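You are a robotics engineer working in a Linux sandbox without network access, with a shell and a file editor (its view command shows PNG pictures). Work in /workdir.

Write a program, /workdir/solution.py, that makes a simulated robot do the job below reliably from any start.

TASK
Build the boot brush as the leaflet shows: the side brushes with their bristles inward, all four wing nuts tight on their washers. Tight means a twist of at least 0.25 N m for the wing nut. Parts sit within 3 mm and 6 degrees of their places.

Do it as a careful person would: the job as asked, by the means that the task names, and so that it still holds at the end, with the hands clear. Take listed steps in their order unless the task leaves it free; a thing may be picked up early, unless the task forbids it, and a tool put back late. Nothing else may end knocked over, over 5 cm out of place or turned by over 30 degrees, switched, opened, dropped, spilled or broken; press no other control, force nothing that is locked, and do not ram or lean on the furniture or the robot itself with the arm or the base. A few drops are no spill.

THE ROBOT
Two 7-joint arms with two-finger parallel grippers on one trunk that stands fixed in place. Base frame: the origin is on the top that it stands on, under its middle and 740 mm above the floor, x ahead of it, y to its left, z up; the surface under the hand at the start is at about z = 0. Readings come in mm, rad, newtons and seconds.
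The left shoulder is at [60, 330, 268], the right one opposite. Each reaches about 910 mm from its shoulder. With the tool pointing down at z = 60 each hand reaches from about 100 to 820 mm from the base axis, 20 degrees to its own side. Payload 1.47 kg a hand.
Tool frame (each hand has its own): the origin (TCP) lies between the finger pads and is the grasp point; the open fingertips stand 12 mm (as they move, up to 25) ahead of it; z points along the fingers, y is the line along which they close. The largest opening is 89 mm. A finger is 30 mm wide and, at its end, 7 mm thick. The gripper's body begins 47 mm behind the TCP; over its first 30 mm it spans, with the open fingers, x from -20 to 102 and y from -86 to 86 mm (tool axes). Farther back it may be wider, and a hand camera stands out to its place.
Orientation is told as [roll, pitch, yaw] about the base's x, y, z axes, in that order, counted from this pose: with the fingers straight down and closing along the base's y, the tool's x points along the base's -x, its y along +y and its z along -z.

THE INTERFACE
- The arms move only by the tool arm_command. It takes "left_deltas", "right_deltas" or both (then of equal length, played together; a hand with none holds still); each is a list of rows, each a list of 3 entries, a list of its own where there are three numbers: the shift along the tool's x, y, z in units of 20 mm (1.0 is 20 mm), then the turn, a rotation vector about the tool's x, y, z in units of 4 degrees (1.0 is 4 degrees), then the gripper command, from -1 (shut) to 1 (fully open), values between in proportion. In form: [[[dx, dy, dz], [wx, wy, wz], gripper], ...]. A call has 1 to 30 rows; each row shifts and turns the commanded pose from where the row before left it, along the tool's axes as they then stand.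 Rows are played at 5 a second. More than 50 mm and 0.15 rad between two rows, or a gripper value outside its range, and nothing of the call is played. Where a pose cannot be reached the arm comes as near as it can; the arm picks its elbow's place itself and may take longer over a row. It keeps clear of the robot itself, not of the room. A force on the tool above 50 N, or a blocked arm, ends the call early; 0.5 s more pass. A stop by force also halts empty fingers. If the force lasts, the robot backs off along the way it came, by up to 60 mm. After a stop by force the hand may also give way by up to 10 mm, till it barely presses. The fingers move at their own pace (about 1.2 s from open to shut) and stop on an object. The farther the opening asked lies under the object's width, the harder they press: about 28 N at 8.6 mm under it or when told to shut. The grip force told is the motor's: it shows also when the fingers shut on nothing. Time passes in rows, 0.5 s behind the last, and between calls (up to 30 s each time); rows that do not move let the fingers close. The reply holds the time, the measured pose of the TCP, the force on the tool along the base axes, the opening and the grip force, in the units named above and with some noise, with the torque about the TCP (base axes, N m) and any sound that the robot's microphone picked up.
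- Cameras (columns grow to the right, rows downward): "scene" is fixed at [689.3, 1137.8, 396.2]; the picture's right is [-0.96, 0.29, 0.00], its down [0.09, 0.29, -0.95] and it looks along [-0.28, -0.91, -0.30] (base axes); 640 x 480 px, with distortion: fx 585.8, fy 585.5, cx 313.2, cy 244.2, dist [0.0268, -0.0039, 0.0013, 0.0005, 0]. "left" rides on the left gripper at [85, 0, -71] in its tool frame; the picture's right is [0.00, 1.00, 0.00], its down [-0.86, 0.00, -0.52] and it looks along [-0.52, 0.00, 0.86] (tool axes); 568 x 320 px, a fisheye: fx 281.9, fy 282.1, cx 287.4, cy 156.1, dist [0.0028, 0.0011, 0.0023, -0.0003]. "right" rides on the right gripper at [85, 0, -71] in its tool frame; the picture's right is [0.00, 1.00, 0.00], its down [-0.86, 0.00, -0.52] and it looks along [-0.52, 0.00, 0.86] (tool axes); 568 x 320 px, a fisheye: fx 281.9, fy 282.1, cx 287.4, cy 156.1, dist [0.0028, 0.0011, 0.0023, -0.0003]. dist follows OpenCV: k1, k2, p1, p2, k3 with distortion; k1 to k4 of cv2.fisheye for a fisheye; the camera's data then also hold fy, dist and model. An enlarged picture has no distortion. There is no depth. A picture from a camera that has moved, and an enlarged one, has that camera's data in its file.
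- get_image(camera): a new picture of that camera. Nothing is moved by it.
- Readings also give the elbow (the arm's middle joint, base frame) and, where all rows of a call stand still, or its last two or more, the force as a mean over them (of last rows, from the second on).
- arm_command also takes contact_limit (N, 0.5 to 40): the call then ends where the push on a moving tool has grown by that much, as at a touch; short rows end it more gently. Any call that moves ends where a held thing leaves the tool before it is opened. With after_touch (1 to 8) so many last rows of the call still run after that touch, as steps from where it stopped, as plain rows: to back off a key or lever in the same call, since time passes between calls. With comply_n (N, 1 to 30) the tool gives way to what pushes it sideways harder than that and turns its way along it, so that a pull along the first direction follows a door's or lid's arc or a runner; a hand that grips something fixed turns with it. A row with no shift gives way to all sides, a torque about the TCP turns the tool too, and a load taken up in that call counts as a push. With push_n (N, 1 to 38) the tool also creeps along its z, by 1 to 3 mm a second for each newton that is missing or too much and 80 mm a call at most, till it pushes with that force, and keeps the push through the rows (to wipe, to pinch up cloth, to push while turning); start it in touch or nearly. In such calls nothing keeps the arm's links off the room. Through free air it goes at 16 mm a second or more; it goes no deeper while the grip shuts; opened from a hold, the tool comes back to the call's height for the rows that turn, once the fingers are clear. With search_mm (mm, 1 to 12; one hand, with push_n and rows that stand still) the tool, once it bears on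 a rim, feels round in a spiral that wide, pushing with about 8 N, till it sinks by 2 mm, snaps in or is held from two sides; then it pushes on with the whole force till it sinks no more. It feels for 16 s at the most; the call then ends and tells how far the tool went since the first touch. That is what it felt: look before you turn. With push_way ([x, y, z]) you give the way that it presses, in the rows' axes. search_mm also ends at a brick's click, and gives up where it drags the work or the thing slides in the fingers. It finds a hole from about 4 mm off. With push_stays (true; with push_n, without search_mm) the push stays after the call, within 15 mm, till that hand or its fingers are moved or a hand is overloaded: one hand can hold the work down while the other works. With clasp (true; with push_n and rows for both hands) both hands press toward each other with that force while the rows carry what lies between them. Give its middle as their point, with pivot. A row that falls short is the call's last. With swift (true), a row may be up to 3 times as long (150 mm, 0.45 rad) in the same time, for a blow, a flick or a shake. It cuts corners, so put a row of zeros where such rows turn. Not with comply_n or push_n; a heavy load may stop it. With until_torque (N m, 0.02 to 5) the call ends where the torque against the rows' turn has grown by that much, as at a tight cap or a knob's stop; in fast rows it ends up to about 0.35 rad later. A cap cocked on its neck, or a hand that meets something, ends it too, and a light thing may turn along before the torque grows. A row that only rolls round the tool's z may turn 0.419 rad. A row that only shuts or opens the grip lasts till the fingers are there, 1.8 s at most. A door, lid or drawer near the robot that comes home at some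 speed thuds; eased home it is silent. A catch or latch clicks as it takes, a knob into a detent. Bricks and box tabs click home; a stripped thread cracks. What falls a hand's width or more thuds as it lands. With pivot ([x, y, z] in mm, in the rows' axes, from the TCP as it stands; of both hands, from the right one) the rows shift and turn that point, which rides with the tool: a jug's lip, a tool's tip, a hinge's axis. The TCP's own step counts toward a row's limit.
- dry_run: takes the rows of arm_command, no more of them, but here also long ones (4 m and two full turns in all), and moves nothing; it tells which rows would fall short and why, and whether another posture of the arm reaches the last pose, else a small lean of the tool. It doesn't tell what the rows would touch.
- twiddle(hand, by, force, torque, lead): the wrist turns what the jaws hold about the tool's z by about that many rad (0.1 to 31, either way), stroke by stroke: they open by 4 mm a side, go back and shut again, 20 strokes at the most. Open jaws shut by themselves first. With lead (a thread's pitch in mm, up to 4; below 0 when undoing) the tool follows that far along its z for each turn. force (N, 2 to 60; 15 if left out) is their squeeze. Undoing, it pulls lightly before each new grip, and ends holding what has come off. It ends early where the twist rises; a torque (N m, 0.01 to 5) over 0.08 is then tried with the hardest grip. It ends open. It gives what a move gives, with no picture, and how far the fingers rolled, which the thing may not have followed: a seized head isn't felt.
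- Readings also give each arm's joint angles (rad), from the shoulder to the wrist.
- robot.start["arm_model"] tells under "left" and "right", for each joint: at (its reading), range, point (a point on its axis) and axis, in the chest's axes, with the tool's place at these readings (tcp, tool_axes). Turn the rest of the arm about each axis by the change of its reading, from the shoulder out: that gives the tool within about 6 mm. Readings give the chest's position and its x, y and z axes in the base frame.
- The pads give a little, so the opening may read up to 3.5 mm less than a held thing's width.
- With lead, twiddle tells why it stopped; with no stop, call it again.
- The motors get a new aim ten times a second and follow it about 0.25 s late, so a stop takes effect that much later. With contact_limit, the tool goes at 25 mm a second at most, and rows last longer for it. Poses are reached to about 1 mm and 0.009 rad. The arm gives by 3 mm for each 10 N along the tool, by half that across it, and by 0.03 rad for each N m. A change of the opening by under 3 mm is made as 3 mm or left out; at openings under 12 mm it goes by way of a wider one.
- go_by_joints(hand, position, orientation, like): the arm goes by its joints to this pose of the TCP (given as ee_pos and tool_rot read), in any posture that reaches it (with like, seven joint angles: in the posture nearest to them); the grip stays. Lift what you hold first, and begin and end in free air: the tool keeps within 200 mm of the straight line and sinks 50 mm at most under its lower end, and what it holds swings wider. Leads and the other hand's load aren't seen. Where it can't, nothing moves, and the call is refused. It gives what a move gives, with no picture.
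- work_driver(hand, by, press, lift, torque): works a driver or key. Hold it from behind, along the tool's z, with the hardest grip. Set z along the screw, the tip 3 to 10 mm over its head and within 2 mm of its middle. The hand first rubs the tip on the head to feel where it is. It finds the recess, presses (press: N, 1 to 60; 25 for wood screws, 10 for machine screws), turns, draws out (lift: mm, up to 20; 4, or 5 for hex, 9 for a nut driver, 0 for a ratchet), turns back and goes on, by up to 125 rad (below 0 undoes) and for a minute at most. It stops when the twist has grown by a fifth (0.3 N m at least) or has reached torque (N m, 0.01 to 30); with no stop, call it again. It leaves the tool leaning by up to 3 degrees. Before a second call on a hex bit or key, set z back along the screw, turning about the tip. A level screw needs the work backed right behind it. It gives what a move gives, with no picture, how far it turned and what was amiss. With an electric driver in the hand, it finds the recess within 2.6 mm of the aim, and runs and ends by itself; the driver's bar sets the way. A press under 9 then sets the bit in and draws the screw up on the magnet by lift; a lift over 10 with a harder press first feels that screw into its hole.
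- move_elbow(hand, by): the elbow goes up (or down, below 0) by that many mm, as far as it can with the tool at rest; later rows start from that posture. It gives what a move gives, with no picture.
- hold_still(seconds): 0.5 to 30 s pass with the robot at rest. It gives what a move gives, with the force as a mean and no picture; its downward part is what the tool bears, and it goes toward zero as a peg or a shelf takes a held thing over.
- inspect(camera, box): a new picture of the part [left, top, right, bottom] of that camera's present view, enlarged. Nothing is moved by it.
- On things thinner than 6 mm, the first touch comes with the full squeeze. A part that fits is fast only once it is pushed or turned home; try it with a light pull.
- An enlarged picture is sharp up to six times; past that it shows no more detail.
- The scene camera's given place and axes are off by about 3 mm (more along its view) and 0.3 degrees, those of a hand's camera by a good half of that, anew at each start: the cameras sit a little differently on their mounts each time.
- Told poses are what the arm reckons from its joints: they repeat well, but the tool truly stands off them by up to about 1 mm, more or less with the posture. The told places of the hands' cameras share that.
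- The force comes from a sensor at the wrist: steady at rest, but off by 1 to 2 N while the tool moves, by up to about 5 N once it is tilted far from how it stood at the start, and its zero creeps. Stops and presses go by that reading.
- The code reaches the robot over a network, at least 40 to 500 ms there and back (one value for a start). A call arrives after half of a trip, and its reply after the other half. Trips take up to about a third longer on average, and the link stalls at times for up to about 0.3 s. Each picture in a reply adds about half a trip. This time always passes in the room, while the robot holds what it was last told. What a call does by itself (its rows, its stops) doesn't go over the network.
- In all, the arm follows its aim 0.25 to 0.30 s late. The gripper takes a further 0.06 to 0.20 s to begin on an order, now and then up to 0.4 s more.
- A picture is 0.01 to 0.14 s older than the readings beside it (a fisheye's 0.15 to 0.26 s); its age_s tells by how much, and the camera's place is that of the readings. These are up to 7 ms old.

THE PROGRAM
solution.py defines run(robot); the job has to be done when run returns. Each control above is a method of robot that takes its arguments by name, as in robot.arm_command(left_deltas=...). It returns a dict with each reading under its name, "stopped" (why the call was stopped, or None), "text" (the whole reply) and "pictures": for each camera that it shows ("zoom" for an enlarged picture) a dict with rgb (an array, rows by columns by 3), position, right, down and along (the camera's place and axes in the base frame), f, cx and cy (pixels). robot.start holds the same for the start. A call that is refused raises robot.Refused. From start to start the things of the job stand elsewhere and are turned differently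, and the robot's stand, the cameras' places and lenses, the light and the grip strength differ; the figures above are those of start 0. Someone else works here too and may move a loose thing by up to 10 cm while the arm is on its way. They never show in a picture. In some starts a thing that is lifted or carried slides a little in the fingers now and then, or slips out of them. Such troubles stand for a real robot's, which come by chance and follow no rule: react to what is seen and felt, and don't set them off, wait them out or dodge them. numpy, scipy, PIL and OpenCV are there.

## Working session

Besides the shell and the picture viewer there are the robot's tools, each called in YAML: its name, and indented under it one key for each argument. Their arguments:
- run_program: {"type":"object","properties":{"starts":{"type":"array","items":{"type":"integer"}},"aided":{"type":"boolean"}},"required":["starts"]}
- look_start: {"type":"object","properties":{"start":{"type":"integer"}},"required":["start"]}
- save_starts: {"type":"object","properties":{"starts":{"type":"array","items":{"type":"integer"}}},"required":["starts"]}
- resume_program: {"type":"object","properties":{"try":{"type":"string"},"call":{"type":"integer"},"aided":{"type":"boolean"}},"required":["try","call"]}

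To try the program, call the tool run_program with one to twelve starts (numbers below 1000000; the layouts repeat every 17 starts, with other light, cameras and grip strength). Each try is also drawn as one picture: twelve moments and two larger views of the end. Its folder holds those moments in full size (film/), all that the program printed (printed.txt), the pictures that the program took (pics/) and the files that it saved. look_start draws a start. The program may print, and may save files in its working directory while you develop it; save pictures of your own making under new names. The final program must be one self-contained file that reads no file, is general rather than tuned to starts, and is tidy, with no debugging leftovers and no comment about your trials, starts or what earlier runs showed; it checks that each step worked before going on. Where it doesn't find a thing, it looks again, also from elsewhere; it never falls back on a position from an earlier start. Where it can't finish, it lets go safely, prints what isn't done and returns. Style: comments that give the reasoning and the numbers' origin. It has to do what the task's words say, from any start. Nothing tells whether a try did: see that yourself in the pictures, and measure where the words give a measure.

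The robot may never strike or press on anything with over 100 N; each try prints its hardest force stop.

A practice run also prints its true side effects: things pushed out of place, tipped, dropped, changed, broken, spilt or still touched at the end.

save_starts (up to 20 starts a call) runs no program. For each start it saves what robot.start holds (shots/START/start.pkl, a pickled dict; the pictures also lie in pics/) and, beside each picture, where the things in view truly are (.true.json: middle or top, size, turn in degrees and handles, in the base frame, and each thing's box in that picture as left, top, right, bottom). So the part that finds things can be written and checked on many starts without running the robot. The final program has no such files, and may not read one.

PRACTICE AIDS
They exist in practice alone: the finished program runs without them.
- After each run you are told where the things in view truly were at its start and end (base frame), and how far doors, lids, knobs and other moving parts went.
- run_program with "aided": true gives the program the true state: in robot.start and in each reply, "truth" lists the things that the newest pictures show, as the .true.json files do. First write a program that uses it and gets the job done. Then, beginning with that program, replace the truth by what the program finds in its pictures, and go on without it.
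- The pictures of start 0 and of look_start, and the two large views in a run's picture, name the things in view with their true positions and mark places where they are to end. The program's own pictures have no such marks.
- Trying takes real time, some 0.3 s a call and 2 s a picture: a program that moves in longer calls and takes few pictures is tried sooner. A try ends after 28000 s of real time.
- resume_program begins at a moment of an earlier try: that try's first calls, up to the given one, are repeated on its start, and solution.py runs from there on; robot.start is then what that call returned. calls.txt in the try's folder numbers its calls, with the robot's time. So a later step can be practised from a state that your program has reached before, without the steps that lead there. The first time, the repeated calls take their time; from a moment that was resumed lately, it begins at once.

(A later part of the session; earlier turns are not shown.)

```bash
cd /workdir/dev/src && wc -l *.py && cat p1_geometry.py p2_vision.py
```

```text
  266 p1_geometry.py
  247 p2_vision.py
  220 p3_finding.py
  291 p4_arm.py
  156 p5_plan.py
   83 p6_nut.py
  387 p7_job.py
 1650 total
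"""Builds the boot brush in the leaflet's order.

Every part has a small solid model.  The hand camera finds the parts by colour,
and those models are fitted to the edges in its pictures: on the table before a
grasp, in the fingers before a part is lowered, and on the base afterwards.

Lengths are in mm, forces in N, angles in degrees unless a name says otherwise.
A pose is a 4 x 4 matrix.
"""
import itertools
from collections import namedtuple
from functools import cached_property, lru_cache

import cv2
import numpy as np
from scipy import ndimage
from scipy.spatial import ConvexHull
from scipy.spatial.transform import Rotation


class Setback(Exception):
    """A step did not work out as planned."""


# --------------------------------------------------------------------------
# Poses and solids
# --------------------------------------------------------------------------

def pose(shift=(0, 0, 0), turn=(0, 0, 0)):
    """The pose with this shift and this rotation vector."""
    matrix = np.eye(4)
    matrix[:3, :3] = Rotation.from_rotvec(turn, degrees=True).as_matrix()
    matrix[:3, 3] = shift
    return matrix


def upright(x, y, z=0.0, yaw=0.0):
    return pose((x, y, z), (0, 0, yaw))


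def inverse(matrix):
    return np.linalg.inv(matrix)


def carry(matrix, points):
    return np.asarray(points, float) @ matrix[:3, :3].T + matrix[:3, 3]


def rotation_of(matrix):
    return Rotation.from_matrix(matrix[:3, :3]).as_rotvec(degrees=True)


def heading(matrix):
    """The yaw of a pose, read from its y axis, which a tilt of the hand leaves level."""
    return np.degrees(np.arctan2(-matrix[0, 1], matrix[1, 1]))


def nudged(matrix, step):
    """The pose shifted and turned about its own origin by six numbers in its own axes."""
    return matrix @ pose(step[:3], step[3:])


def apart(a, b):
    """How far two poses differ: (distance, angle)."""
    return np.linalg.norm(a[:3, 3] - b[:3, 3]), np.linalg.norm(rotation_of(inverse(a) @ b))


def wrapped(angle, period=360.0):
    return (angle + period / 2) % period - period / 2


class Solid:
    """A convex body, given by its corners, with the colour class that it shows."""

    def __init__(self, corners, colour=None):
        hull = ConvexHull(corners)
        self.corners = hull.points[hull.vertices]
        self.planes = np.unique(hull.equations.round(5), axis=0)
        self.colour = colour

    def gap(self, points):
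        """Distance from each point to the body, never overrated; negative inside."""
        return (points @ self.planes[:, :3].T + self.planes[:, 3]).max(1)

    def crossing(self, eye, points, swell=0.0):
        """Where each ray enters the body (0 at the eye, 1 at the point); inf if it misses."""
        height = self.planes[:, :3] @ eye + self.planes[:, 3] - swell
        rate = (points - eye) @ self.planes[:, :3].T
        when = -height / np.where(np.abs(rate) < 1e-9, 1e-9, rate)
        enter = np.where(rate <= -1e-9, when, -np.inf).max(1)
        leave = np.where(rate > -1e-9, when, np.inf).min(1)
        return np.where((enter < leave) & (leave > 0), enter, np.inf)

    def skin(self):
        """Points on the surface, about 4 mm from each other."""
        axes = [np.linspace(low, high, int((high - low) // 4) + 2) for low, high in zip(self.corners.min(0), self.corners.max(0))]
        grid = np.stack(np.meshgrid(*axes), -1).reshape(-1, 3)
        return np.vstack([self.corners[::4], grid[np.abs(self.gap(grid)) < 2]])

    def outline(self, eye):
        """The corners on the silhouette as seen from eye, clockwise in a picture."""
        ahead = self.corners.mean(0) - eye
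        right = np.cross(ahead, np.eye(3)[np.argmin(np.abs(ahead))])
        down = np.cross(ahead, right)
        rays = self.corners - eye
        flat = np.c_[rays @ right / np.linalg.norm(right), rays @ down / np.linalg.norm(down)]
        return self.corners[ConvexHull(flat / (rays @ ahead)[:, None]).vertices]


def box(xs, ys, zs, colour=None, bevel=0.0):
    corners = np.array(list(itertools.product(xs, ys, zs)), float)
    inward = np.sign(corners.mean(0) - corners) * bevel
    return Solid(np.vstack([corners + inward * (1 - axis) for axis in np.eye(3)]), colour)


def circle(x, y, z, radius, sides=32):
    angle = np.arange(sides) * 2 * np.pi / sides
    return np.c_[x + radius * np.cos(angle), y + radius * np.sin(angle), np.full(sides, float(z))]


def cylinder(x, y, zs, radius, colour=None, bevel=0.0):
    levels = [(zs[0], radius - bevel), (zs[0] + bevel, radius), (zs[1] - bevel, radius), (zs[1], radius - bevel)]
    return Solid(np.vstack([circle(x, y, z, r) for z, r in levels]), colour)


def along_loop(corners, spacing):
    """Evenly spaced points on a closed polygon, with the way it runs at each."""
    sides = np.roll(corners, -1, 0) - corners
    lengths = np.linalg.norm(sides, axis=1)
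    ends = np.cumsum(lengths)
    count = int(np.clip(ends[-1] / spacing, 16, 160))
    at = (np.arange(count) + 0.5) * ends[-1] / count
    side = np.searchsorted(ends, at)
    ways = sides[side] / lengths[side, None]
    return corners[side] + ways * (at - ends[side] + lengths[side])[:, None], ways


# --------------------------------------------------------------------------
# The parts.  Sizes were measured in hand-camera pictures.  A part's origin is
# the middle of its underside, x runs along it and z up.
# --------------------------------------------------------------------------

class Kind:
    """What all parts of one sort share.

    solids: the bodies, whose silhouettes are fitted (all but the ragged bristles).
    rims: closed curves that show as edges inside the silhouette.
    symmetry: the turn about z after which it looks the same; 0 if it is round.
    pitch: how far it has toppled; 0 if it stands.
    """

    def __init__(self, name, solids, rims, symmetry, pitch=0):
        self.name, self.solids, self.rims, self.symmetry, self.pitch = name, solids, rims, symmetry, pitch
        self.corners = np.vstack([solid.corners for solid in solids])
        self.width, self.height = np.ptp(self.corners[:, 1]), self.corners[:, 2].max()
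        self.radius = np.linalg.norm(self.corners[:, :2], axis=1).max()

    @cached_property
    def skin(self):
        return np.vstack([solid.skin() for solid in self.solids])


class Thing:
    """One part, or the hand's own fingers, at a pose."""

    def __init__(self, kind, where):
        self.kind, self.pose = kind, where
        self.score = 0.5                                  # how clearly it was seen, 0 to 1

    def on(self, frame):
        """The same thing, with its pose taken as given in that frame."""
        return Thing(self.kind, frame @ self.pose)

    @property
    def middle(self):
        return carry(self.pose, (0, 0, self.kind.height / 2))

    def gap(self, points):
        local = carry(inverse(self.pose), points)
        return np.min([solid.gap(local) for solid in self.kind.solids], axis=0)


PLATE_TOP, PIN_TOP, STUD_TOP = 22.0, 34.0, 131.3
SOLE_AT, SCRAPER_AT, PIN_ACROSS = 36.0, 100.0, 54.0      # pins: along and across the plate
STUD_ALONG, STUD_ACROSS = 95.0, 92.0
PINS = [(s * u, t * PIN_ACROSS) for u in (SOLE_AT, SCRAPER_AT) for s in (-1, 1) for t in (-1, 1)]
STUDS = [(s * STUD_ALONG, t * STUD_ACROSS) for s in (-1, 1) for t in (-1, 1)]

WING = ((7, 2), (15, 6), (19.7, 12), (19.7, 21), (19, 21.9), (14, 21.9), (7, 10))      # outline as (x, z)

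BASE = Kind("base",
            [box((-135, 135), (-110, 110), (8, PLATE_TOP), "grey", 1.3)]
            + [cylinder(x, y, (PLATE_TOP, PIN_TOP), 3.9, "steel", 0.9) for x, y in PINS]
            + [cylinder(x, y, (PLATE_TOP, STUD_TOP), 3.9, "steel", 0.9) for x, y in STUDS],
            [], 180)
STUD = Kind("stud", [cylinder(0, 0, (PLATE_TOP, STUD_TOP), 4, "steel", 1)], [circle(0, 0, STUD_TOP, 3)], 0)
SOLE = Kind("sole brush",
            [box((-65, 65), (-27, 27), (0, 16), "wood", 0.6), box((-46, 46), (-24, 24), (16, 43), "bristle")],
            [circle(s * PIN_ACROSS, 0, 16, 4.5) for s in (-1, 1)], 180)
SCRAPER = Kind("scraper",
               [box((-65, 65), (-13, 13), (0, 6), "steel", 0.5), box((-45, 45), (-3, 3), (6, 40), "steel", 0.7)],
               [circle(s * PIN_ACROSS, 0, 6, 4.5) for s in (-1, 1)], 180)
SPACER = Kind("spacer", [cylinder(0, 0, (0, 36), 10, "green", 0.7)], [circle(0, 0, 36, 5.5)], 0)
SIDE = Kind("side brush",                                # its bristles point along +y
            [box((-110, 110), (-13, 13), (0, 50), "wood", 0.6), box((-77, 77), (13, 42), (6, 44), "bristle")],
            [circle(s * STUD_ALONG, 0, 50, 4.5) for s in (-1, 1)], 360)
WASHER = Kind("washer", [cylinder(0, 0, (0, 8), 12, "steel", 0.7)], [circle(0, 0, 7, 4.5)], 0)
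NUT = Kind("wing nut",
           [cylinder(0, 0, (0, 12), 9, "brass", 0.7)]
           + [Solid([(s * x, y, z) for x, z in WING for y in (-2.4, 2.4)], "brass") for s in (-1, 1)],
           [circle(0, 0, 11.3, 4.4)], 180)


def toppled(kind, symmetry, pitch=90, roll=0):
    """The kind as it lies when it has fallen over, with its top toward +x."""
    turned = pose(turn=(0, pitch, 0)) @ upright(0, 0, 0, 90 + roll)
    corners = carry(turned, kind.corners)
    low, high = corners.min(0), corners.max(0)
    rest = upright(-(low[0] + high[0]) / 2, 0, -low[2]) @ turned
    solids = [Solid(carry(rest, solid.corners), solid.colour) for solid in kind.solids]
    bores = [rim * (1, 1, end) + (0, 0, 0.7 * (1 - end)) for rim in kind.rims for end in (0, 1)]
    return Kind("fallen " + kind.name, solids, [carry(rest, bore) for bore in bores], symmetry, pitch)


# The small parts may topple when they are dropped.  A nut then rolls on its hub, as far
# as its wings let it, or it tips on until both wings are on the table.
FALLEN = {SPACER: [toppled(SPACER, 180)],
          WASHER: [toppled(WASHER, 180)],
          NUT: [toppled(NUT, 360, roll=roll) for roll in (-20, -7, 7, 20)] + [toppled(NUT, 360, pitch=123)]}


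# --------------------------------------------------------------------------
# The hand, in its tool frame
# --------------------------------------------------------------------------

FULL_OPENING = 88.8
DOWN = np.diag([-1.0, 1, -1, 1])                         # the pose from which the robot counts roll, pitch and yaw
LOOK_DOWN = 31.1                                         # the tilt at which the camera looks straight down
CAMERA = pose((85, 0, -71), (0, -LOOK_DOWN, 0)) @ pose(turn=(0, 0, 90))      # axes: right, down, along


def fingertip(opening):
    """How far the fingertips stand ahead of the TCP: they swing on 52 mm links."""
    return np.sqrt(52.0 ** 2 - (opening / 2 - 9.7) ** 2) - 26.7


@lru_cache(maxsize=None)
def hand_shape(opening):
    """The fingers, their links, the gripper's body, the camera and the arm's last link at a (whole) opening."""
    half, tip = opening / 2, fingertip(opening)
    body = [(s * x, t * 52, z) for x, z in ((22, -46), (38, -110), (38, -190)) for s in (-1, 1) for t in (-1, 1)]
    camera = [(x, y, z) for x, z in ((71, -80), (94, -64), (107, -88), (84, -102)) for y in (-14, 14)]
    solids = [Solid(body), Solid(camera), box((-57, -30), (-16, 16), (-122, -84)), cylinder(0, 0, (-300, -190), 55)]
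    for s in (-1, 1):
        link = ((half - 2, tip - 38), (half + 17, tip - 36), (half + 47, tip - 74), (half + 40, tip - 88), (half / 2, tip - 66))
        solids += [box((-15, 15), (s * half, s * (half + 7)), (tip - 38, tip)),
                   box((-9, 9), (s * half, s * (half + 14)), (tip - 38, tip - 10)),
                   Solid([(x, s * y, z) for y, z in link for x in (-15, 15)])]
    return Kind("hand", solids, [], 360)


def hand_pose(position, yaw, tilt=0.0):
    """The tool pointing down, turned by yaw and with its fingers tilted toward its camera's side."""
    return pose(position, (0, 0, yaw)) @ DOWN @ pose(turn=(0, tilt, 0))


# --------------------------------------------------------------------------
# Pictures
# --------------------------------------------------------------------------

def log_colour(rgb):
    """Per pixel: redness, blueness (both against green) and lightness, as logarithms.

    A colour cast or another exposure only adds a constant to these.
    """
    log = np.log(rgb.astype(np.float32) + 8)             # the 8 calms the grain in dark pixels
    return np.dstack([log[..., 0] - log[..., 1], log[..., 2] - log[..., 1], log[..., 1]])


def table_colour(rgb):
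    """The table's colour in a picture from high up, where it is the bluest large area."""
    colour = log_colour(cv2.GaussianBlur(rgb, (0, 0), 1)).reshape(-1, 3)
    colour = colour[colour[:, 2] > np.percentile(colour[:, 2], 30)]
    blue = colour[:, 1] - colour[:, 0]
    return np.median(colour[blue > np.percentile(blue, 70)], axis=0)


def ramp(value, zero, one):
    return np.clip((value - zero) / (one - zero), 0, 1)


class View:
    """An enlarged (so undistorted) picture with the camera's pose and the hand in front of it."""

    def __init__(self, picture, hand, table, mount):
        self.f, self.centre = picture["f"], np.array([picture["cx"], picture["cy"]])
        self.told = hand.pose @ CAMERA
        self.camera = nudged(self.told, mount)
        self.hand = hand
        self.colour = log_colour(cv2.GaussianBlur(picture["rgb"].astype(np.float32), (0, 0), 0.7)) - np.float32(table)
        self.size = np.array(self.colour.shape[1::-1])
        self.classes = self.classify()

    def classify(self):
        """How much each pixel looks like each material, from 0 to 1.

        Against the table, (redness, blueness) is about (0.15, -0.11) for anything grey,
        (0.4, -0.55) for wood, (0.35, -1.1) for brass, (0.75, -0.6) for the dark bristles
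        and (-0.5, -0.65) for the spacers.  Each ramp lies between two of these.
        """
        red, blue, light = np.moveaxis(self.colour, 2, 0)
        warm = red - blue
        green = ramp(-red - blue, 0.3, 0.8) * ramp(red, 0.05, -0.15)
        table = ramp(warm, 0.17, 0.05) * ramp(red + blue, -0.4, -0.2) * ramp(light, -1.7, -1.3)
        usual, bright = np.percentile(light[table > 0.5], (50, 85)) if (table > 0.5).mean() > 0.1 else (0.0, 0.3)
        shiny = ramp(light - bright, 0.1, 0.25)           # steel may mirror the table's blue, but is lighter
        light, table = light - usual, table * (1 - shiny)
        brown = ramp(warm, 0.4, 0.8) * ramp(red, 0.05, 0.2)
        bristle = brown * ramp(red + 0.25 * blue, 0.35, 0.48) * ramp(light, -0.6, -1.0)
        grey = np.maximum(ramp(warm, 0.06, 0.18), shiny) * ramp(warm, 0.62, 0.42) * (1 - green) * ramp(light, -1.6, -1.2)
        return {"table": table, "green": green, "bristle": bristle, "grey": grey,
                "wood": brown * (1 - bristle) * ramp(light, -1.9, -1.4),
                "brass": brown * (1 - bristle) * ramp(light, -2.1, -1.6) * (0.6 + 0.4 * ramp(blue, -0.6, -0.95))}

    def pixels(self, seen):
        """The pixels of points given in the camera's frame."""
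        return self.centre + self.f * seen[..., :2] / np.maximum(seen[..., 2:], 1.0)

    def project(self, points):
        return self.pixels(carry(inverse(self.camera), points))

    def onto(self, pixels, z):
        """The points at height z that these pixels show."""
        flat = (np.atleast_2d(pixels) - self.centre) / self.f
        rays = np.c_[flat, np.ones(len(flat))] @ self.camera[:3, :3].T
        return self.camera[:3, 3] + rays * (z - self.camera[2, 3]) / rays[:, 2:]

    def inside(self, pixels, border=3):
        return ((pixels >= border) & (pixels < self.size - border)).all(-1)

    def hidden(self, points, things, swell):
        """Which points lie behind the hand or behind one of the things, taken a little larger."""
        hidden = np.zeros(len(points), bool)
        for thing in [self.hand, *things]:
            back = inverse(thing.pose)
            eye, local = carry(back, self.camera[:3, 3]), carry(back, points)
            for solid in thing.kind.solids:
                if solid.gap(eye[None])[0] > swell:       # not the camera's own housing
                    hidden |= solid.crossing(eye, local, swell) < 1
        return hidden

    def covered(self, things, colours=None):
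        """The mask of the things' silhouettes (of their solids with these colours only, if given)."""
        mask = np.zeros(self.size[::-1], np.uint8)
        for thing in things:
            to_camera = inverse(self.camera) @ thing.pose
            for solid in thing.kind.solids:
                seen = carry(to_camera, solid.corners)
                seen = seen[seen[:, 2] > 15]
                if len(seen) > 2 and (colours is None or solid.colour in colours):
                    cv2.fillConvexPoly(mask, cv2.convexHull(self.pixels(seen).round().astype(np.int32)), 1)
        return mask > 0


def sample(image, pixels):
    at = pixels.astype(np.float32)
    return cv2.remap(image, at[..., 0], at[..., 1], cv2.INTER_LINEAR, borderMode=cv2.BORDER_REPLICATE)


# --------------------------------------------------------------------------
# Fitting a model to the edges in pictures
# --------------------------------------------------------------------------

def model_edges(thing, view, others):
    """Points on the thing's edges that the view should show.

    Returns the points and the edges' directions in the thing's frame, and the colour class inside each.
    """
    kind = thing.kind
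    eye = carry(inverse(thing.pose), view.camera[:3, 3])
    spacing = 3 * np.linalg.norm(eye) / view.f
    loops = [(solid.outline(eye), solid) for solid in kind.solids if solid.colour != "bristle"]
    found = []
    for corners, owner in loops + [(rim, None) for rim in kind.rims]:
        points, ways = along_loop(corners, spacing)
        keep = np.ones(len(points), bool)
        for solid in kind.solids:
            if owner is None:                             # a rim lies on the surface of its solid
                keep &= solid.crossing(eye, points, 1.0 if solid.colour == "bristle" else -1.2) > 1
            elif solid is not owner:                      # no edge shows between like colours
                entry = solid.crossing(eye, points, 0.3)
                keep &= entry > (1e9 if solid.colour == owner.colour else 1)
        found.append((points[keep], ways[keep], np.full(keep.sum(), owner.colour if owner else "rim", object)))
    points, ways, colours = (np.concatenate(column) for column in zip(*found))
    world = carry(thing.pose, points)
    keep = view.inside(view.project(world)) & ~view.hidden(world, others, 0.8)
    return points[keep], ways[keep], colours[keep]


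def edge_strength(view, pixels, normals, colours, offsets):
    """How much the picture looks like the wanted edge (0 to 1) at these offsets along each normal.

    Coloured parts must end there in their own colour, which shadows cannot fake.  Steel
    mirrors its surroundings, so for it, and for the rims of holes, any step counts.
    """
    half = np.maximum(np.diff(offsets[:, :2]), 1.0)[..., None] * normals[:, None]
    at = pixels[:, None] + offsets[..., None] * normals[:, None]
    aside = normals[:, None, ::-1] * (1, -1)

    def step(image, rows):
        return sum(sample(image, (at - half + side * aside)[rows]) - sample(image, (at + half + side * aside)[rows])
                   for side in (-1, 0, 1)) / 3

    contrast = np.linalg.norm(step(view.colour, slice(None)) * (1.5, 1.5, 1), axis=2)
    strength = contrast / (contrast + 0.12)
    for colour in set(colours) & set(view.classes):
        rows = colours == colour
        strength[rows] = np.sqrt(strength[rows] * np.clip(step(view.classes[colour], rows), 0, 1))
    return strength


def solve_edges(gather, spread, reach):
    """Finds the parameters with which most model edges lie on picture edges.

    gather(x) lists, per view, the view, the visible model edges and a function that gives the
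    pose of the model in the camera for any parameters.  spread is how far each parameter is
    expected from 0; reach (mm) how far from the model the first round looks for edges.
    Returns the parameters and the share of the model's edges that was found.
    """
    random = np.random.default_rng(0)
    spread = np.asarray(spread, float)
    x, share, taps = np.zeros(len(spread)), 0.0, 41
    reaches = [reach * 0.6 ** k for k in range(12) if reach * 0.6 ** k > 1.5] + [1.5] * 3
    for reach in reaches:
        rates, strengths, steps = [], [], []
        for view, (points, ways, colours), placed in gather(x):
            if not len(points):
                continue
            seen = carry(placed(x), points)
            pixels = view.pixels(seen)
            runs = view.pixels(carry(placed(x), points + 0.1 * ways)) - pixels
            normals = runs[:, ::-1] * (1, -1) / (np.linalg.norm(runs, axis=1)[:, None] + 1e-9)
            step = np.maximum(reach * view.f / seen[:, 2], 4.0) * 2 / (taps - 1)     # pixels per tap
            moves = [view.pixels(carry(placed(x + 0.01 * change), points)) - pixels for change in np.diag(spread)]
            rates.append(np.einsum("kij,ij->ik", moves, normals) * 100 / step[:, None])
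            strengths.append(edge_strength(view, pixels, normals, colours, step[:, None] * (np.arange(taps) - taps // 2)))
            steps.append(step)
        if sum(map(len, steps)) < 12:
            return x, 0.0
        rate, strength, step = np.vstack(rates), np.vstack(strengths), np.concatenate(steps)
        rows, tap = np.arange(len(step)), np.arange(taps) - taps // 2
        move = np.zeros(len(x))                           # in units of the spread
        if reach > 1.5:
            # Try many poses at once, so that a strong wrong edge nearby does not capture the fit.
            width = np.minimum(1, 0.35 * (taps // 2) / (np.sqrt((rate ** 2).mean(0)) + 1e-9))
            soft = ndimage.gaussian_filter1d(strength, 1.0, axis=1, mode="constant")
            for shrink in (1, 0.4, 0.15):
                trials = np.vstack([move, move + random.normal(size=(600, len(x))) * width * shrink])
                index = np.clip((trials @ rate.T).round().astype(int) + taps // 2, 0, taps - 1)
                score = soft[rows, index].mean(1) - 0.002 * ((trials + x / spread) ** 2).sum(1)
                move = trials[np.argmax(score)]
        else:
            # Least squares on the nearest edge of each point; points without one lose their weight.
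            peaks = strength ** 4
            blur = np.maximum(1.5 / step, 3.0)
            for _ in range(4):
                weight = peaks * np.exp(-0.5 * ((tap - (rate @ move)[:, None]) / blur[:, None]) ** 2)
                target = (weight * tap).sum(1) / (weight.sum(1) + 1e-9)
                best = weight.max(1)
                trust = best / (best + 0.02) / (1 + ((target - rate @ move) / blur * 2) ** 2) / blur ** 2
                move = np.linalg.solve(rate.T * trust @ rate + np.eye(len(x)), rate.T @ (trust * target) - x / spread)
            share = float((best > 0.015).mean())
        x = x + move * spread
    return x, share


def fit(thing, view, others, spread, reach, riders=()):
    """The thing as the view shows it, and the share of its edges found.

    spread: how far it may be off along and about its own x, y, z.
    riders: things that move with it, with poses in its frame.
    """
    members = [Thing(thing.kind, np.eye(4)), *riders]

    def gather(x):
        group = [member.on(nudged(thing.pose, x)) for member in members]
        return [(view, model_edges(moved, view, [*others, *(other for other in group if other is not moved)]),
                 lambda y, member=member: inverse(view.camera) @ nudged(thing.pose, y) @ member.pose)
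                for member, moved in zip(members, group)]

    x, share = solve_edges(gather, np.maximum(spread, 1e-3), reach)
    return Thing(thing.kind, nudged(thing.pose, x)), share


def calibrate(base, views, others):
    """Finds how the camera truly sits on the hand, from views of the base from several sides.

    The mount is off by a few mm and a few tenths of a degree; the base lies flat on the table.
    """
    def base_at(x):
        return base.pose @ upright(x[6], x[7], 0, x[8])

    def gather(x):
        for view in views:
            view.camera = nudged(view.told, x[:6])
        return [(view, model_edges(Thing(BASE, base_at(x)), view, others),
                 lambda y, view=view: inverse(nudged(view.told, y[:6])) @ base_at(y)) for view in views]

    x, share = solve_edges(gather, [2.5, 2.5, 4, 0.3, 0.3, 0.3, 3, 3, 0.7], 8)
    gather(x)
    return x[:6], Thing(BASE, base_at(x)), share
```

```bash
cd /workdir/dev/src && cat p3_finding.py p4_arm.py
```

```text
# --------------------------------------------------------------------------
# Finding things
# --------------------------------------------------------------------------

PARTS = (SIDE, SOLE, SCRAPER, SPACER, NUT, WASHER)       # large ones first, as their pieces may look like small ones
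LEAN = 0.55             # the leaflet leans back by 0.6 mm per mm of height; a little less is counted on
POST = 60.0             # the robot's middle post stands on the origin; the rim of its foot can look like a washer
SHOWS = {"grey": ("grey",), "steel": ("grey",), "wood": ("wood", "bristle"), "bristle": ("wood", "bristle"),
         "green": ("green",), "brass": ("brass",)}


def grown(mask, pixels):
    return cv2.dilate(mask.astype(np.uint8), cv2.getStructuringElement(cv2.MORPH_ELLIPSE, (2 * pixels + 1,) * 2)) > 0


def in_sight(thing, view, others):
    """The share of the thing's corners that the view could show."""
    corners = carry(thing.pose, thing.kind.solids[0].corners)
    return float((view.inside(view.project(corners)) & ~view.hidden(corners, others, 0)).mean())


def look_alike(thing, view, others):
    """How much of the thing's silhouette has its colours, and how much table lies around it."""
    known = grown(view.covered([view.hand, *others]), 1)
    whole = view.covered([thing])
    colours = {name for solid in thing.kind.solids for name in SHOWS[solid.colour]}
    own = sum(view.classes[name] for name in colours)[whole & ~known]
    around = view.classes["table"][grown(whole, 7) & ~grown(whole, 3) & ~known]
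    return (float(own.mean()) if own.size else 0.0), (float(around.mean()) if around.size else 1.0)


def on_table(guess, view, others, reach):
    """Fits a thing that stands on the table near the guess; None if the view does not bear it out."""
    slack = reach / 2
    turn = np.degrees(slack / guess.kind.radius) if guess.kind.symmetry else 0
    thing, share = fit(guess, view, others, (slack, slack, 0, 0, 0, turn), reach)
    own, around = look_alike(thing, view, others)
    thing.score = share * own * around
    enough = in_sight(thing, view, []) > (0.55 if thing.kind.radius > 50 else 0.9) and np.linalg.norm(thing.pose[:2, 3]) > POST
    if thing.kind.pitch:                                  # seen aslant, a standing part can look much like a fallen one
        thing.score -= 0.04
        enough = enough and thing.score > 0.58
    return thing if enough and share > 0.85 and own > 0.45 and own + around > 1.4 else None


def on_seat(part, view, others):
    """Fits a part that should be at its place on the base; None if the view does not bear it out.

    A nut may be turned any way, and be anywhere on its thread.
    """
    if part.kind is NUT:
        starts = [part.pose @ upright(0, 0, z, yaw) for z in (0, 6) for yaw in range(0, 180, 20)]
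        spread, above = (0.7, 0.7, 2, 0, 0, 6), 11
    else:
        starts, spread, above = [part.pose], (1, 1, 1.5, 0.5, 0.5, 0.5), 4.5
    fits = [fit(Thing(part.kind, start), view, others, spread, 4) for start in starts]
    seen, share = max(fits, key=lambda found: found[1] * look_alike(found[0], view, [])[0])
    shift = seen.pose[:3, 3] - part.pose[:3, 3]
    placed = np.linalg.norm(shift[:2]) < 3 and -3.5 < shift[2] < above
    return seen if placed and share > 0.75 and look_alike(seen, view, [])[0] > 0.4 else None


def blobs(view, mask, z, least):
    """The patches of a mask, laid on the plane at height z: middle, yaw of the long side, length, width."""
    count, labels = cv2.connectedComponents(mask.astype(np.uint8))
    for label in np.flatnonzero(np.bincount(labels.ravel())[1:] > 20) + 1:
        points = view.onto(np.argwhere(labels == label)[:, ::-1], z)[:, :2]
        middle, (a, b), angle = cv2.minAreaRect(points.astype(np.float32))
        if max(a, b) >= least:
            yield np.array(middle), angle + (0 if a > b else 90), max(a, b), min(a, b)


def guesses(view, kind, free):
    """Rough poses for things of this kind, from the patches of its colour among the free pixels."""
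    def patches(name, z, least, closing=0, opening=1):
        mask = (view.classes[name] > 0.4) & free
        mask = ~grown(~grown(mask, closing), closing + opening)
        return blobs(view, grown(mask, opening), z, least)

    if kind is SOLE:
        return [upright(*at, 0, yaw) for at, yaw, length, _ in patches("bristle", 32, 60, 4, 3) if length < 125]
    if kind is SIDE:
        return [upright(*at, 0, yaw + flip) @ upright(0, -27) for at, yaw, _, _ in patches("bristle", 28, 115, 4, 3)
                for flip in (0, 180)]
    if kind is SCRAPER:                                  # its blade's top may widen the patch to either side
        return [upright(*at, 0, yaw) @ upright(0, side * max(width - 26, 0) / 2)
                for at, yaw, length, width in patches("grey", 5, 100, 2, 2) if length < 175 and width < 75 for side in (-1, 1)]
    if kind is NUT:
        return [upright(*at, 0, yaw + turn) for at, yaw, length, _ in patches("brass", 11, 20, 1, 0) if length < 55
                for turn in (0, -25, 25)]
    if kind is SPACER:                                   # a long patch may be two of them
        return [upright(*at, 0, yaw) @ upright(share * length, 0) for at, yaw, length, _ in patches("green", 18, 15)
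                for share in ((0, -0.25, 0.25) if length > 45 else (0,))]
    return [upright(*at) for at, _, length, width in patches("grey", 5, 18, 1, 1) if length < 45 and width > 16]


def stands_free(thing, others):
    """Whether the thing has its place to itself, give or take a touch."""
    skin = carry(thing.pose, thing.kind.skin[::3])
    return all((other.gap(skin) < 1).mean() < 0.15 for other in others)


def fallen_guesses(view, kind, free):
    """For each patch of a small part's colour, the few ways of lying there that cover it best."""
    shown = view.classes[SHOWS[kind.solids[0].colour][0]]
    for at, along, length, _ in blobs(view, grown(~grown((shown < 0.4) | ~free, 1), 1), 10, 18):
        shifts = (0,) if length < 50 else (-length / 2 + 18, length / 2 - 18) if length < 100 else ()      # it may touch another
        for fallen, shift in itertools.product(FALLEN[kind], shifts):
            things = [Thing(fallen, upright(*at, 0, along) @ upright(shift, 0, 0, yaw)) for yaw in range(0, fallen.symmetry, 20)]
            yield from sorted(things, key=lambda thing: (0.4 - shown[view.covered([thing])]).sum())[:2]


def find(view, known, also_fallen):
    """The parts that are on the table in the view and not yet known."""
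    found = []
    for kind in PARTS:
        others = [*known, *found]
        free = ~grown(view.covered([view.hand, *others]), 2)
        reach = {SIDE: 16, SOLE: 14, SCRAPER: 12}.get(kind, 6)
        rough = [Thing(kind, guess) for guess in guesses(view, kind, free)]
        if also_fallen and kind in FALLEN:
            rough += fallen_guesses(view, kind, free)
        fits = [on_table(thing, view, others, reach) for thing in rough]
        for thing in sorted(filter(None, fits), key=lambda thing: -thing.score):
            if stands_free(thing, [*known, *found]):
                found.append(thing)
    return found


def find_base(view, built, facing):
    """The base with the built parts on it, turned by less than a quarter turn from facing; None if not in view.

    It is first sought as the place where the table shows all round its silhouette and nowhere inside.
    """
    bare = view.classes["table"][::4, ::4] * ~view.covered([view.hand])[::4, ::4]
    middle = view.onto(view.size / 2, PLATE_TOP)[0]
    matches = []
    for yaw in facing + np.arange(-90, 90, 4):
        where = upright(*middle[:2], 0, yaw)
        inside = view.covered([Thing(BASE, where), *(part.on(where) for part in built)])[::4, ::4]
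        around = grown(inside, 3) & ~inside
        match = cv2.filter2D(bare.astype(float), -1, around / around.sum() - inside / inside.sum(), borderType=cv2.BORDER_CONSTANT)
        row, column = np.unravel_index(match.argmax(), match.shape)
        matches.append((match.max(), *view.onto((4 * column, 4 * row), PLATE_TOP)[0, :2], yaw))
    match, x, y, yaw = max(matches)
    base, share = fit(Thing(BASE, upright(x, y, 0, yaw)), view, [], (8, 8, 0, 0, 0, 3), 16, built)
    return base if match > 0.45 and share > 0.75 and in_sight(base, view, []) > 0.55 else None


class Bench:
    """What is known of the table: the base, the parts on it, the loose parts and what stands around."""

    def __init__(self):
        self.base = None
        self.built = []                                   # things with poses in the base's frame
        self.loose = []
        self.room = np.zeros((0, 3))                      # points on the leaflet and whatever else is large
        self.spots = np.zeros((0, 3))                     # points with bare table around them
        self.upset = False                                # whether a part may have fallen over

    def assembly(self):
        return [self.base, *(part.on(self.base.pose) for part in self.built)]

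    def things(self, but=None):
        return self.assembly() + [thing for thing in self.loose if thing is not but]

    def of_kind(self, kind):
        return [thing for thing in self.loose if thing.kind is kind]

    def fallen(self, kind):
        return [thing for thing in self.loose if thing.kind in FALLEN.get(kind, ())]

    def still_there(self, thing, view):
        return look_alike(thing, view, self.things(but=thing))[0] > 0.35

    def note(self, view):
        """Takes in a picture.  What it shows well is found anew, as it may have been moved."""
        sight = {thing: in_sight(thing, view, self.assembly()) for thing in self.loose}
        doubted = [thing for thing in self.loose
                   if sight[thing] > 0.9 or (sight[thing] > 0.45 and not self.still_there(thing, view))]
        self.loose = [thing for thing in self.loose if thing not in doubted]
        self.loose += find(view, self.things(), self.upset)
        self.loose += [thing for thing in doubted if stands_free(thing, self.things()) and self.still_there(thing, view)]

    def map_room(self, views):
        """Puts a leaning wall round every large area where the views show neither table nor parts."""
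        steps = np.arange(-700.0, 700.0, 5.0)
        cells = np.dstack([*np.meshgrid(steps, steps), np.zeros((len(steps),) * 2)]) + self.base.pose[:3, 3]
        seen, bare = np.zeros((2, *cells.shape[:2]), bool)
        for view in views:
            pixels = view.project(cells)
            known = grown(view.covered([view.hand, *self.things()]), 4)
            shown = view.inside(pixels) & (sample(np.uint8(known), pixels) == 0)
            seen |= shown
            bare |= shown & (sample(view.classes["table"], pixels) > 0.5)
        taken = grown(~grown(bare | ~seen, 3), 3)
        self.spots = cells[::8, ::8][~grown(taken | ~seen, 10)[::8, ::8]]
        taken = ~grown(~taken, 1)                         # shadows make an area seem a cell larger
        count, areas = cv2.connectedComponents(np.uint8(taken))
        for area in range(1, count):
            foot = cells[(areas == area) & grown(~taken, 1)]
            distance = np.linalg.norm(foot - self.base.pose[:3, 3], axis=1, keepdims=True)
            away = (foot - self.base.pose[:3, 3]) / distance
            back = away[distance[:, 0] < distance.min() + 15].mean(0)             # square to its nearest side
            slope = LEAN * np.where(away @ back[:, None] > 0.5, back, away) + (0, 0, 1)
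            self.room = np.vstack([self.room, *(foot + z * slope for z in range(0, 340, 8))])      # the leaflet is 330 high

    def obstacles(self, near, but=None, within=200):
        """Points on everything that the hand could touch when it works near a place."""
        points = np.vstack([self.room, *(carry(thing.pose, thing.kind.skin) for thing in self.things(but))])
        return points[np.linalg.norm(points[:, :2] - near[:2], axis=1) < within]


def clearance(tool, opening, obstacles):
    """How far the hand stays from the points.  What lies below the fingertips does not count."""
    hand = Thing(hand_shape(round(opening)), tool)
    above = obstacles[obstacles[:, 2] > carry(tool, hand.kind.corners)[:, 2].min() - 1]
    return hand.gap(above).min() if len(above) else np.inf


# --------------------------------------------------------------------------
# The arms
# --------------------------------------------------------------------------

TRAVEL_Z = 245.0        # of the TCP: the bottom of a carried side brush clears the studs by 75 mm
GUARD_Z = 190.0         # below this the hand or its load could meet a stud, so it feels its way down
LANE = 360.0            # this far from its shoulder the hand can turn freely, clear of the robot and the leaflet
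LANE_ENDS = 60.0        # to either side of straight ahead; beyond, the robot's own post and other arm are near
FOLDED = 240.0          # this far from its shoulder an idle hand waits
ROW_SHIFT, ROW_TURN = 40.0, 7.5                          # per row, a little under what a row may do
WRIST = 247.0, 76.0     # the wrist lies this far behind the TCP, and beside the tool's axis
FULL_STRETCH = 635.0    # shoulder to wrist; the elbow is straight at 649
LEAST_RADIUS = 175.0    # nearer than this to the shoulder, the top of the hand meets the folded arm
LOWEST_WRIST = 175.0    # its housing then passes over the studs
EASY_JOINTS = (0, 0, 0, 1.8, 0, 1.3, 0)                  # rad: elbow up, the hand straight ahead and pointing down
LIGHT_PUSH = 4.0        # twice as much tilts a washer in the fingers
WRIST_STOP = 25.0       # the last joint ends where the camera faces the shoulder; keep this far from there


def steps_to(start, goal, stride=ROW_SHIFT, twist=ROW_TURN):
    """The poses of a straight move, one per row."""
    distance, angle = apart(start, goal)
    count = int(max(1, np.ceil(distance / stride), np.ceil(angle / twist)))
    turn = rotation_of(inverse(start) @ goal)
    path = []
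    for share in np.arange(1, count + 1) / count:
        step = start @ pose(turn=turn * share)
        step[:3, 3] = start[:3, 3] + (goal[:3, 3] - start[:3, 3]) * share
        path.append(step)
    return path


def is_steep(tool):
    """Whether the hand is tilted by more than 35 degrees."""
    return -tool[2, 2] < np.cos(np.radians(35))


def raised(tool, by):
    return upright(0, 0, by) @ tool


def at_height(tool, z):
    return raised(tool, z - tool[2, 3])


class Arm:
    """One arm.  Rows are steps from the commanded pose, so that pose is kept here as the aim."""

    def __init__(self, robot, side):
        self.robot, self.side = robot, side
        self.shoulder = np.add(robot.start["arm_model"][side]["point"][0], robot.start["chest position"])
        self.read(robot.start)
        self.aim, self.asked = self.tool, self.opening
        self.lane = LANE
        self.table = None                                 # the table's colour in this hand's camera
        self.mount = np.zeros(6)                          # how the camera sits off its told place

    def read(self, reply):
        def reading(name):
            return np.array(reply[f"{self.side}_{name}"], float)

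        self.tool = pose(reading("ee_pos"), Rotation.from_euler("xyz", reading("tool_rot")).as_rotvec(degrees=True))
        self.tool = self.tool @ DOWN
        self.opening, self.force, self.torque = float(reading("opening")), reading("wrist_force"), reading("torque")
        self.joints = reading("joint angles")

    # -- what the arm can do

    def bearing(self, position):
        return np.degrees(np.arctan2(*(np.asarray(position)[1::-1] - self.shoulder[1::-1])))

    def wind(self, tool):
        """How far the wrist is wound from its stop, 0 to 360."""
        return (heading(tool) - self.bearing(tool[:3, 3])) % 360

    def radius(self, position):
        return np.linalg.norm(position[:2] - self.shoulder[:2])

    def wrist(self, tool):
        """Where the wrist is: it lies on the side of the tool that faces the shoulder."""
        side = carry(inverse(tool), self.shoulder)[:2]
        return carry(tool, (*side * WRIST[1] / np.linalg.norm(side), -WRIST[0]))

    def stretch(self, tool):
        return np.linalg.norm(self.wrist(tool) - self.shoulder)

    def spread(self, tool):
        """The level distance from the shoulder to the top of the hand."""
        return self.radius(carry(tool, (0, 0, -WRIST[0])))

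    def suits(self, tool):
        """Whether the pose is within the arm's easy range.  Fingers in line with the forearm would flip the wrist."""
        if is_steep(tool) and self.radius(tool[:3, 3] + tool[:3, 2]) - self.radius(tool[:3, 3]) > 0.3:
            return False
        return (WRIST_STOP <= self.wind(tool) <= 360 - WRIST_STOP and self.spread(tool) > LEAST_RADIUS
                and self.stretch(tool) < FULL_STRETCH and self.wrist(tool)[2] > LOWEST_WRIST)

    def at_radius(self, tool, radius):
        """The pose, moved level toward the shoulder or away from it."""
        outward = tool[:2, 3] - self.shoulder[:2]
        return upright(*outward * (radius / np.linalg.norm(outward) - 1)) @ tool

    def drawn_in(self, tool):
        """The pose, moved toward the shoulder until it is in reach."""
        while self.stretch(tool) >= FULL_STRETCH and self.radius(tool[:3, 3]) > self.lane:
            tool = self.at_radius(tool, self.radius(tool[:3, 3]) - 4)
        return tool

    def in_lane(self, bearing, z, wind, lean=(0, 0, 0)):
        """The hand's pose in the lane round the shoulder; lean is its rotation from pointing straight down."""
        position = carry(upright(*self.shoulder[:2], z, bearing), (self.lane, 0, 0))
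        return pose(position, (0, 0, bearing + wind)) @ pose(turn=lean) @ DOWN

    def onto_lane(self, tool):
        """The nearest pose in the lane, with the wrist wound the same and without a steep tilt."""
        tool = hand_pose(tool[:3, 3], heading(tool)) if is_steep(tool) else tool
        bearing, shoulder = self.bearing(tool[:3, 3]), upright(*self.shoulder[:2])
        excess = bearing - np.clip(bearing, -LANE_ENDS, LANE_ENDS)
        return shoulder @ upright(0, 0, 0, -excess) @ inverse(shoulder) @ self.at_radius(tool, self.lane)

    def swing(self, start, goal):
        """The poses of a move along the lane, in which the wrist turns the way round that avoids its stop."""
        first, last = (np.array([self.bearing(end[:3, 3]), end[2, 3], self.wind(end),
                                 *rotation_of(upright(0, 0, 0, -heading(end)) @ end @ DOWN)]) for end in (start, goal))
        change = last - first
        change[0] = wrapped(change[0])
        distance = np.hypot(np.radians(change[0]) * self.lane, change[1])
        angle = np.hypot(change[0] + change[2], np.linalg.norm(change[3:]))
        count = int(max(1, np.ceil(distance / ROW_SHIFT), np.ceil(angle / ROW_TURN)))
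        return [self.in_lane(*step[:3], step[3:]) for step in np.linspace(first, first + change, count + 1)[1:]]

    def route(self, start, goal):
        """Up to the travel height, into the lane, along it, out of it, and down."""
        leave, arrive = (self.drawn_in(at_height(end, max(TRAVEL_Z, end[2, 3]))) for end in (start, goal))
        joined, left = self.onto_lane(leave), self.onto_lane(arrive)
        return (steps_to(start, leave) + steps_to(leave, joined) + self.swing(joined, left)
                + steps_to(left, arrive) + steps_to(arrive, goal))

    def rows(self, path):
        moves = [inverse(a) @ b for a, b in zip([self.aim, *path], path)]
        grip = float(np.clip(2 * self.asked / FULL_OPENING - 1, -1, 1))
        return [[(move[:3, 3] / 20).tolist(), (rotation_of(move) / 4).tolist(), grip] for move in moves]

    def can_follow(self, path):
        """Asks the robot, which also knows its own body, whether it could follow the path."""
        picks = np.unique(np.linspace(0, len(path) - 1, 30).round().astype(int))
        try:
            reply = self.robot.dry_run(**{f"{self.side}_deltas": self.rows([path[i] for i in picks])})
        except self.robot.Refused:                        # more than it will look ahead
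            return False
        return "fall short" not in reply["text"]

    # -- moving

    def play(self, path, **options):
        """Plays the poses as rows; returns why the robot stopped early, or None."""
        for first in range(0, len(path), 30):
            part = path[first:first + 30]
            reply = self.robot.arm_command(**{f"{self.side}_deltas": self.rows(part)}, **options)
            self.read(reply)
            self.aim = part[-1]
            distance, angle = apart(self.aim, self.tool)
            if reply["stopped"]:
                self.aim = self.tool                      # the robot goes on from where it came to
                return reply["stopped"]
            if distance > 10 or angle > 5 or ("out of reach" in reply["text"] and distance > 2.5):
                self.aim = self.tool
                raise Setback(f"the {self.side} arm fell short of its aim")
        return None

    def follow(self, path, **options):
        """A move through free air, with a row at rest to let the arm arrive."""
        stopped = self.play(path + path[-1:], **options)
        if stopped:
            raise Setback(f"the arm {stopped}")

    def go(self, goal):
        path = self.route(self.aim, goal)
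        last_high = max(index for index, step in enumerate(path) if step[2, 3] > GUARD_Z)
        self.follow(path[:last_high + 1])
        if last_high + 1 < len(path):
            self.follow(steps_to(self.aim, goal, 10), contact_limit=5)

    def fold_away(self):
        """Draws the hand in before its shoulder, camera to the outside.  It feels its way, as a wall may be near."""
        self.lane = FOLDED
        self.follow(self.route(self.aim, self.in_lane(0, 400, 270 if self.side == "left" else 90)), contact_limit=10)

    def untwist(self):
        """The arm picks its own posture.  If that has drifted far, it is brought back to elbow up and wrist unflipped."""
        if np.abs(self.joints - EASY_JOINTS)[[0, 2, 4]].max() < 1.9:
            return
        home, high = self.in_lane(0, 400, 180), at_height(self.onto_lane(self.aim), 400)
        for path in (self.route(self.aim, home), self.route(self.aim, high), steps_to(self.aim, at_height(self.aim, 400))):
            if self.can_follow(path):
                self.follow(path)
                break
        try:
            reply = self.robot.go_by_joints(hand=self.side, position=home[:3, 3].tolist(), like=list(EASY_JOINTS),
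                                            orientation=Rotation.from_matrix((home @ DOWN)[:3, :3]).as_euler("xyz").tolist())
        except self.robot.Refused:
            return
        self.read(reply)
        self.aim = self.tool if reply["stopped"] else home

    def shift(self, goal, stride=ROW_SHIFT):
        self.follow(steps_to(self.aim, goal, stride))

    def rise(self, z=TRAVEL_Z):
        if self.aim[2, 3] < z - 1:
            self.shift(self.drawn_in(at_height(self.aim, z)))

    def settle(self, goal):
        """Goes to a pose nearby and trims the aim by what the readings still lack.

        The joints stick by about half a mm, so a full correction would only hunt to and fro.
        """
        self.shift(goal)
        for _ in range(2):
            lack = inverse(self.tool) @ goal
            if np.linalg.norm(lack[:3, 3]) < 0.6 and np.linalg.norm(rotation_of(lack)) < 0.25:
                break
            self.shift(self.aim @ pose(0.7 * lack[:3, 3], 0.7 * rotation_of(lack)))

    def sink(self, depth, limit, stride=5.0):
        """Goes straight down until something resists with that force; tells whether something did."""
        goal = raised(self.aim, -depth)
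        return self.play(steps_to(self.aim, goal, stride) + [goal], contact_limit=limit) is not None

    def reach_down(self, goal, gap):
        """Lowers the open fingers round a part.  The aim is trimmed that far above the goal, before they pass its top."""
        touched = self.sink(self.aim[2, 3] - goal[2, 3] - gap, 4)
        if not touched:
            self.settle(raised(goal, gap))
            touched = self.sink(gap, 4)
        if touched and self.tool[2, 3] > goal[2, 3] + 1.5:
            raise Setback("the fingers met something on their way down")
        if touched:                                       # the table
            self.shift(raised(self.aim, 0.7))

    def hold(self, goal):
        """A small step and a rest, after which the force and torque read are steady means."""
        return self.play([goal] * 3)

    def ease(self, depth, unloaded):
        """Creeps down under a light push and gives way to what pushes sideways; tells whether it got that deep.

        So the bevels of pin and hole lead a part in from 2 mm off, without tilting it in the fingers.
        unloaded: the force and torque that were read with the part hanging free.
        """
        goal, heights = self.tool[2, 3] - depth, []
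        while self.tool[2, 3] > goal:
            force, torque = self.force - unloaded[0], self.torque - unloaded[1]
            heights.append(self.tool[2, 3])
            if len(heights) > 6 and heights[-7] - heights[-1] < 0.4 or len(heights) > 40:
                return False
            # The arm gives by 0.3 mm per N along the tool, 0.15 across it and 1.7 degrees per N m.
            shift = np.clip((0.25 * force[0], 0.25 * force[1], 0.3 * (force[2] - LIGHT_PUSH)), -1.2, 1.2)
            here = upright(*self.aim[:3, 3])
            self.hold(here @ upright(*shift, np.clip(1.7 * torque[2], -0.4, 0.4)) @ inverse(here) @ self.aim)
        return True

    def grip(self, opening):
        self.asked = float(np.clip(opening, 0, FULL_OPENING))
        return self.play([self.aim])

    def rest(self, seconds=0.6):
        """Stands still, after which the force and torque are steady means."""
        self.read(self.robot.hold_still(seconds=seconds))

    # -- looking

    def hand(self):
        return Thing(hand_shape(int(np.clip(round(self.opening), 0, 89))), self.tool)

    def viewpoint(self, target, distance, wind, tilt):
        """The hand's pose from which the camera looks at the target from that far."""
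        tool = hand_pose(target, 0)
        for _ in range(4):
            tool = hand_pose((0, 0, 0), self.bearing(tool[:3, 3]) + wind, tilt)
            tool[:3, 3] = target - carry(tool @ CAMERA, (0, 0, distance))
        return tool

    def look(self):
        """A picture of the largest square in view that the gripper's body stays out of."""
        picture = self.robot.inspect(camera=self.side, box=[135, 0, 439, 304])["pictures"]["zoom"]
        if self.table is None:
            self.table = table_colour(picture["rgb"])
        return View(picture, self.hand(), self.table, self.mount)
```

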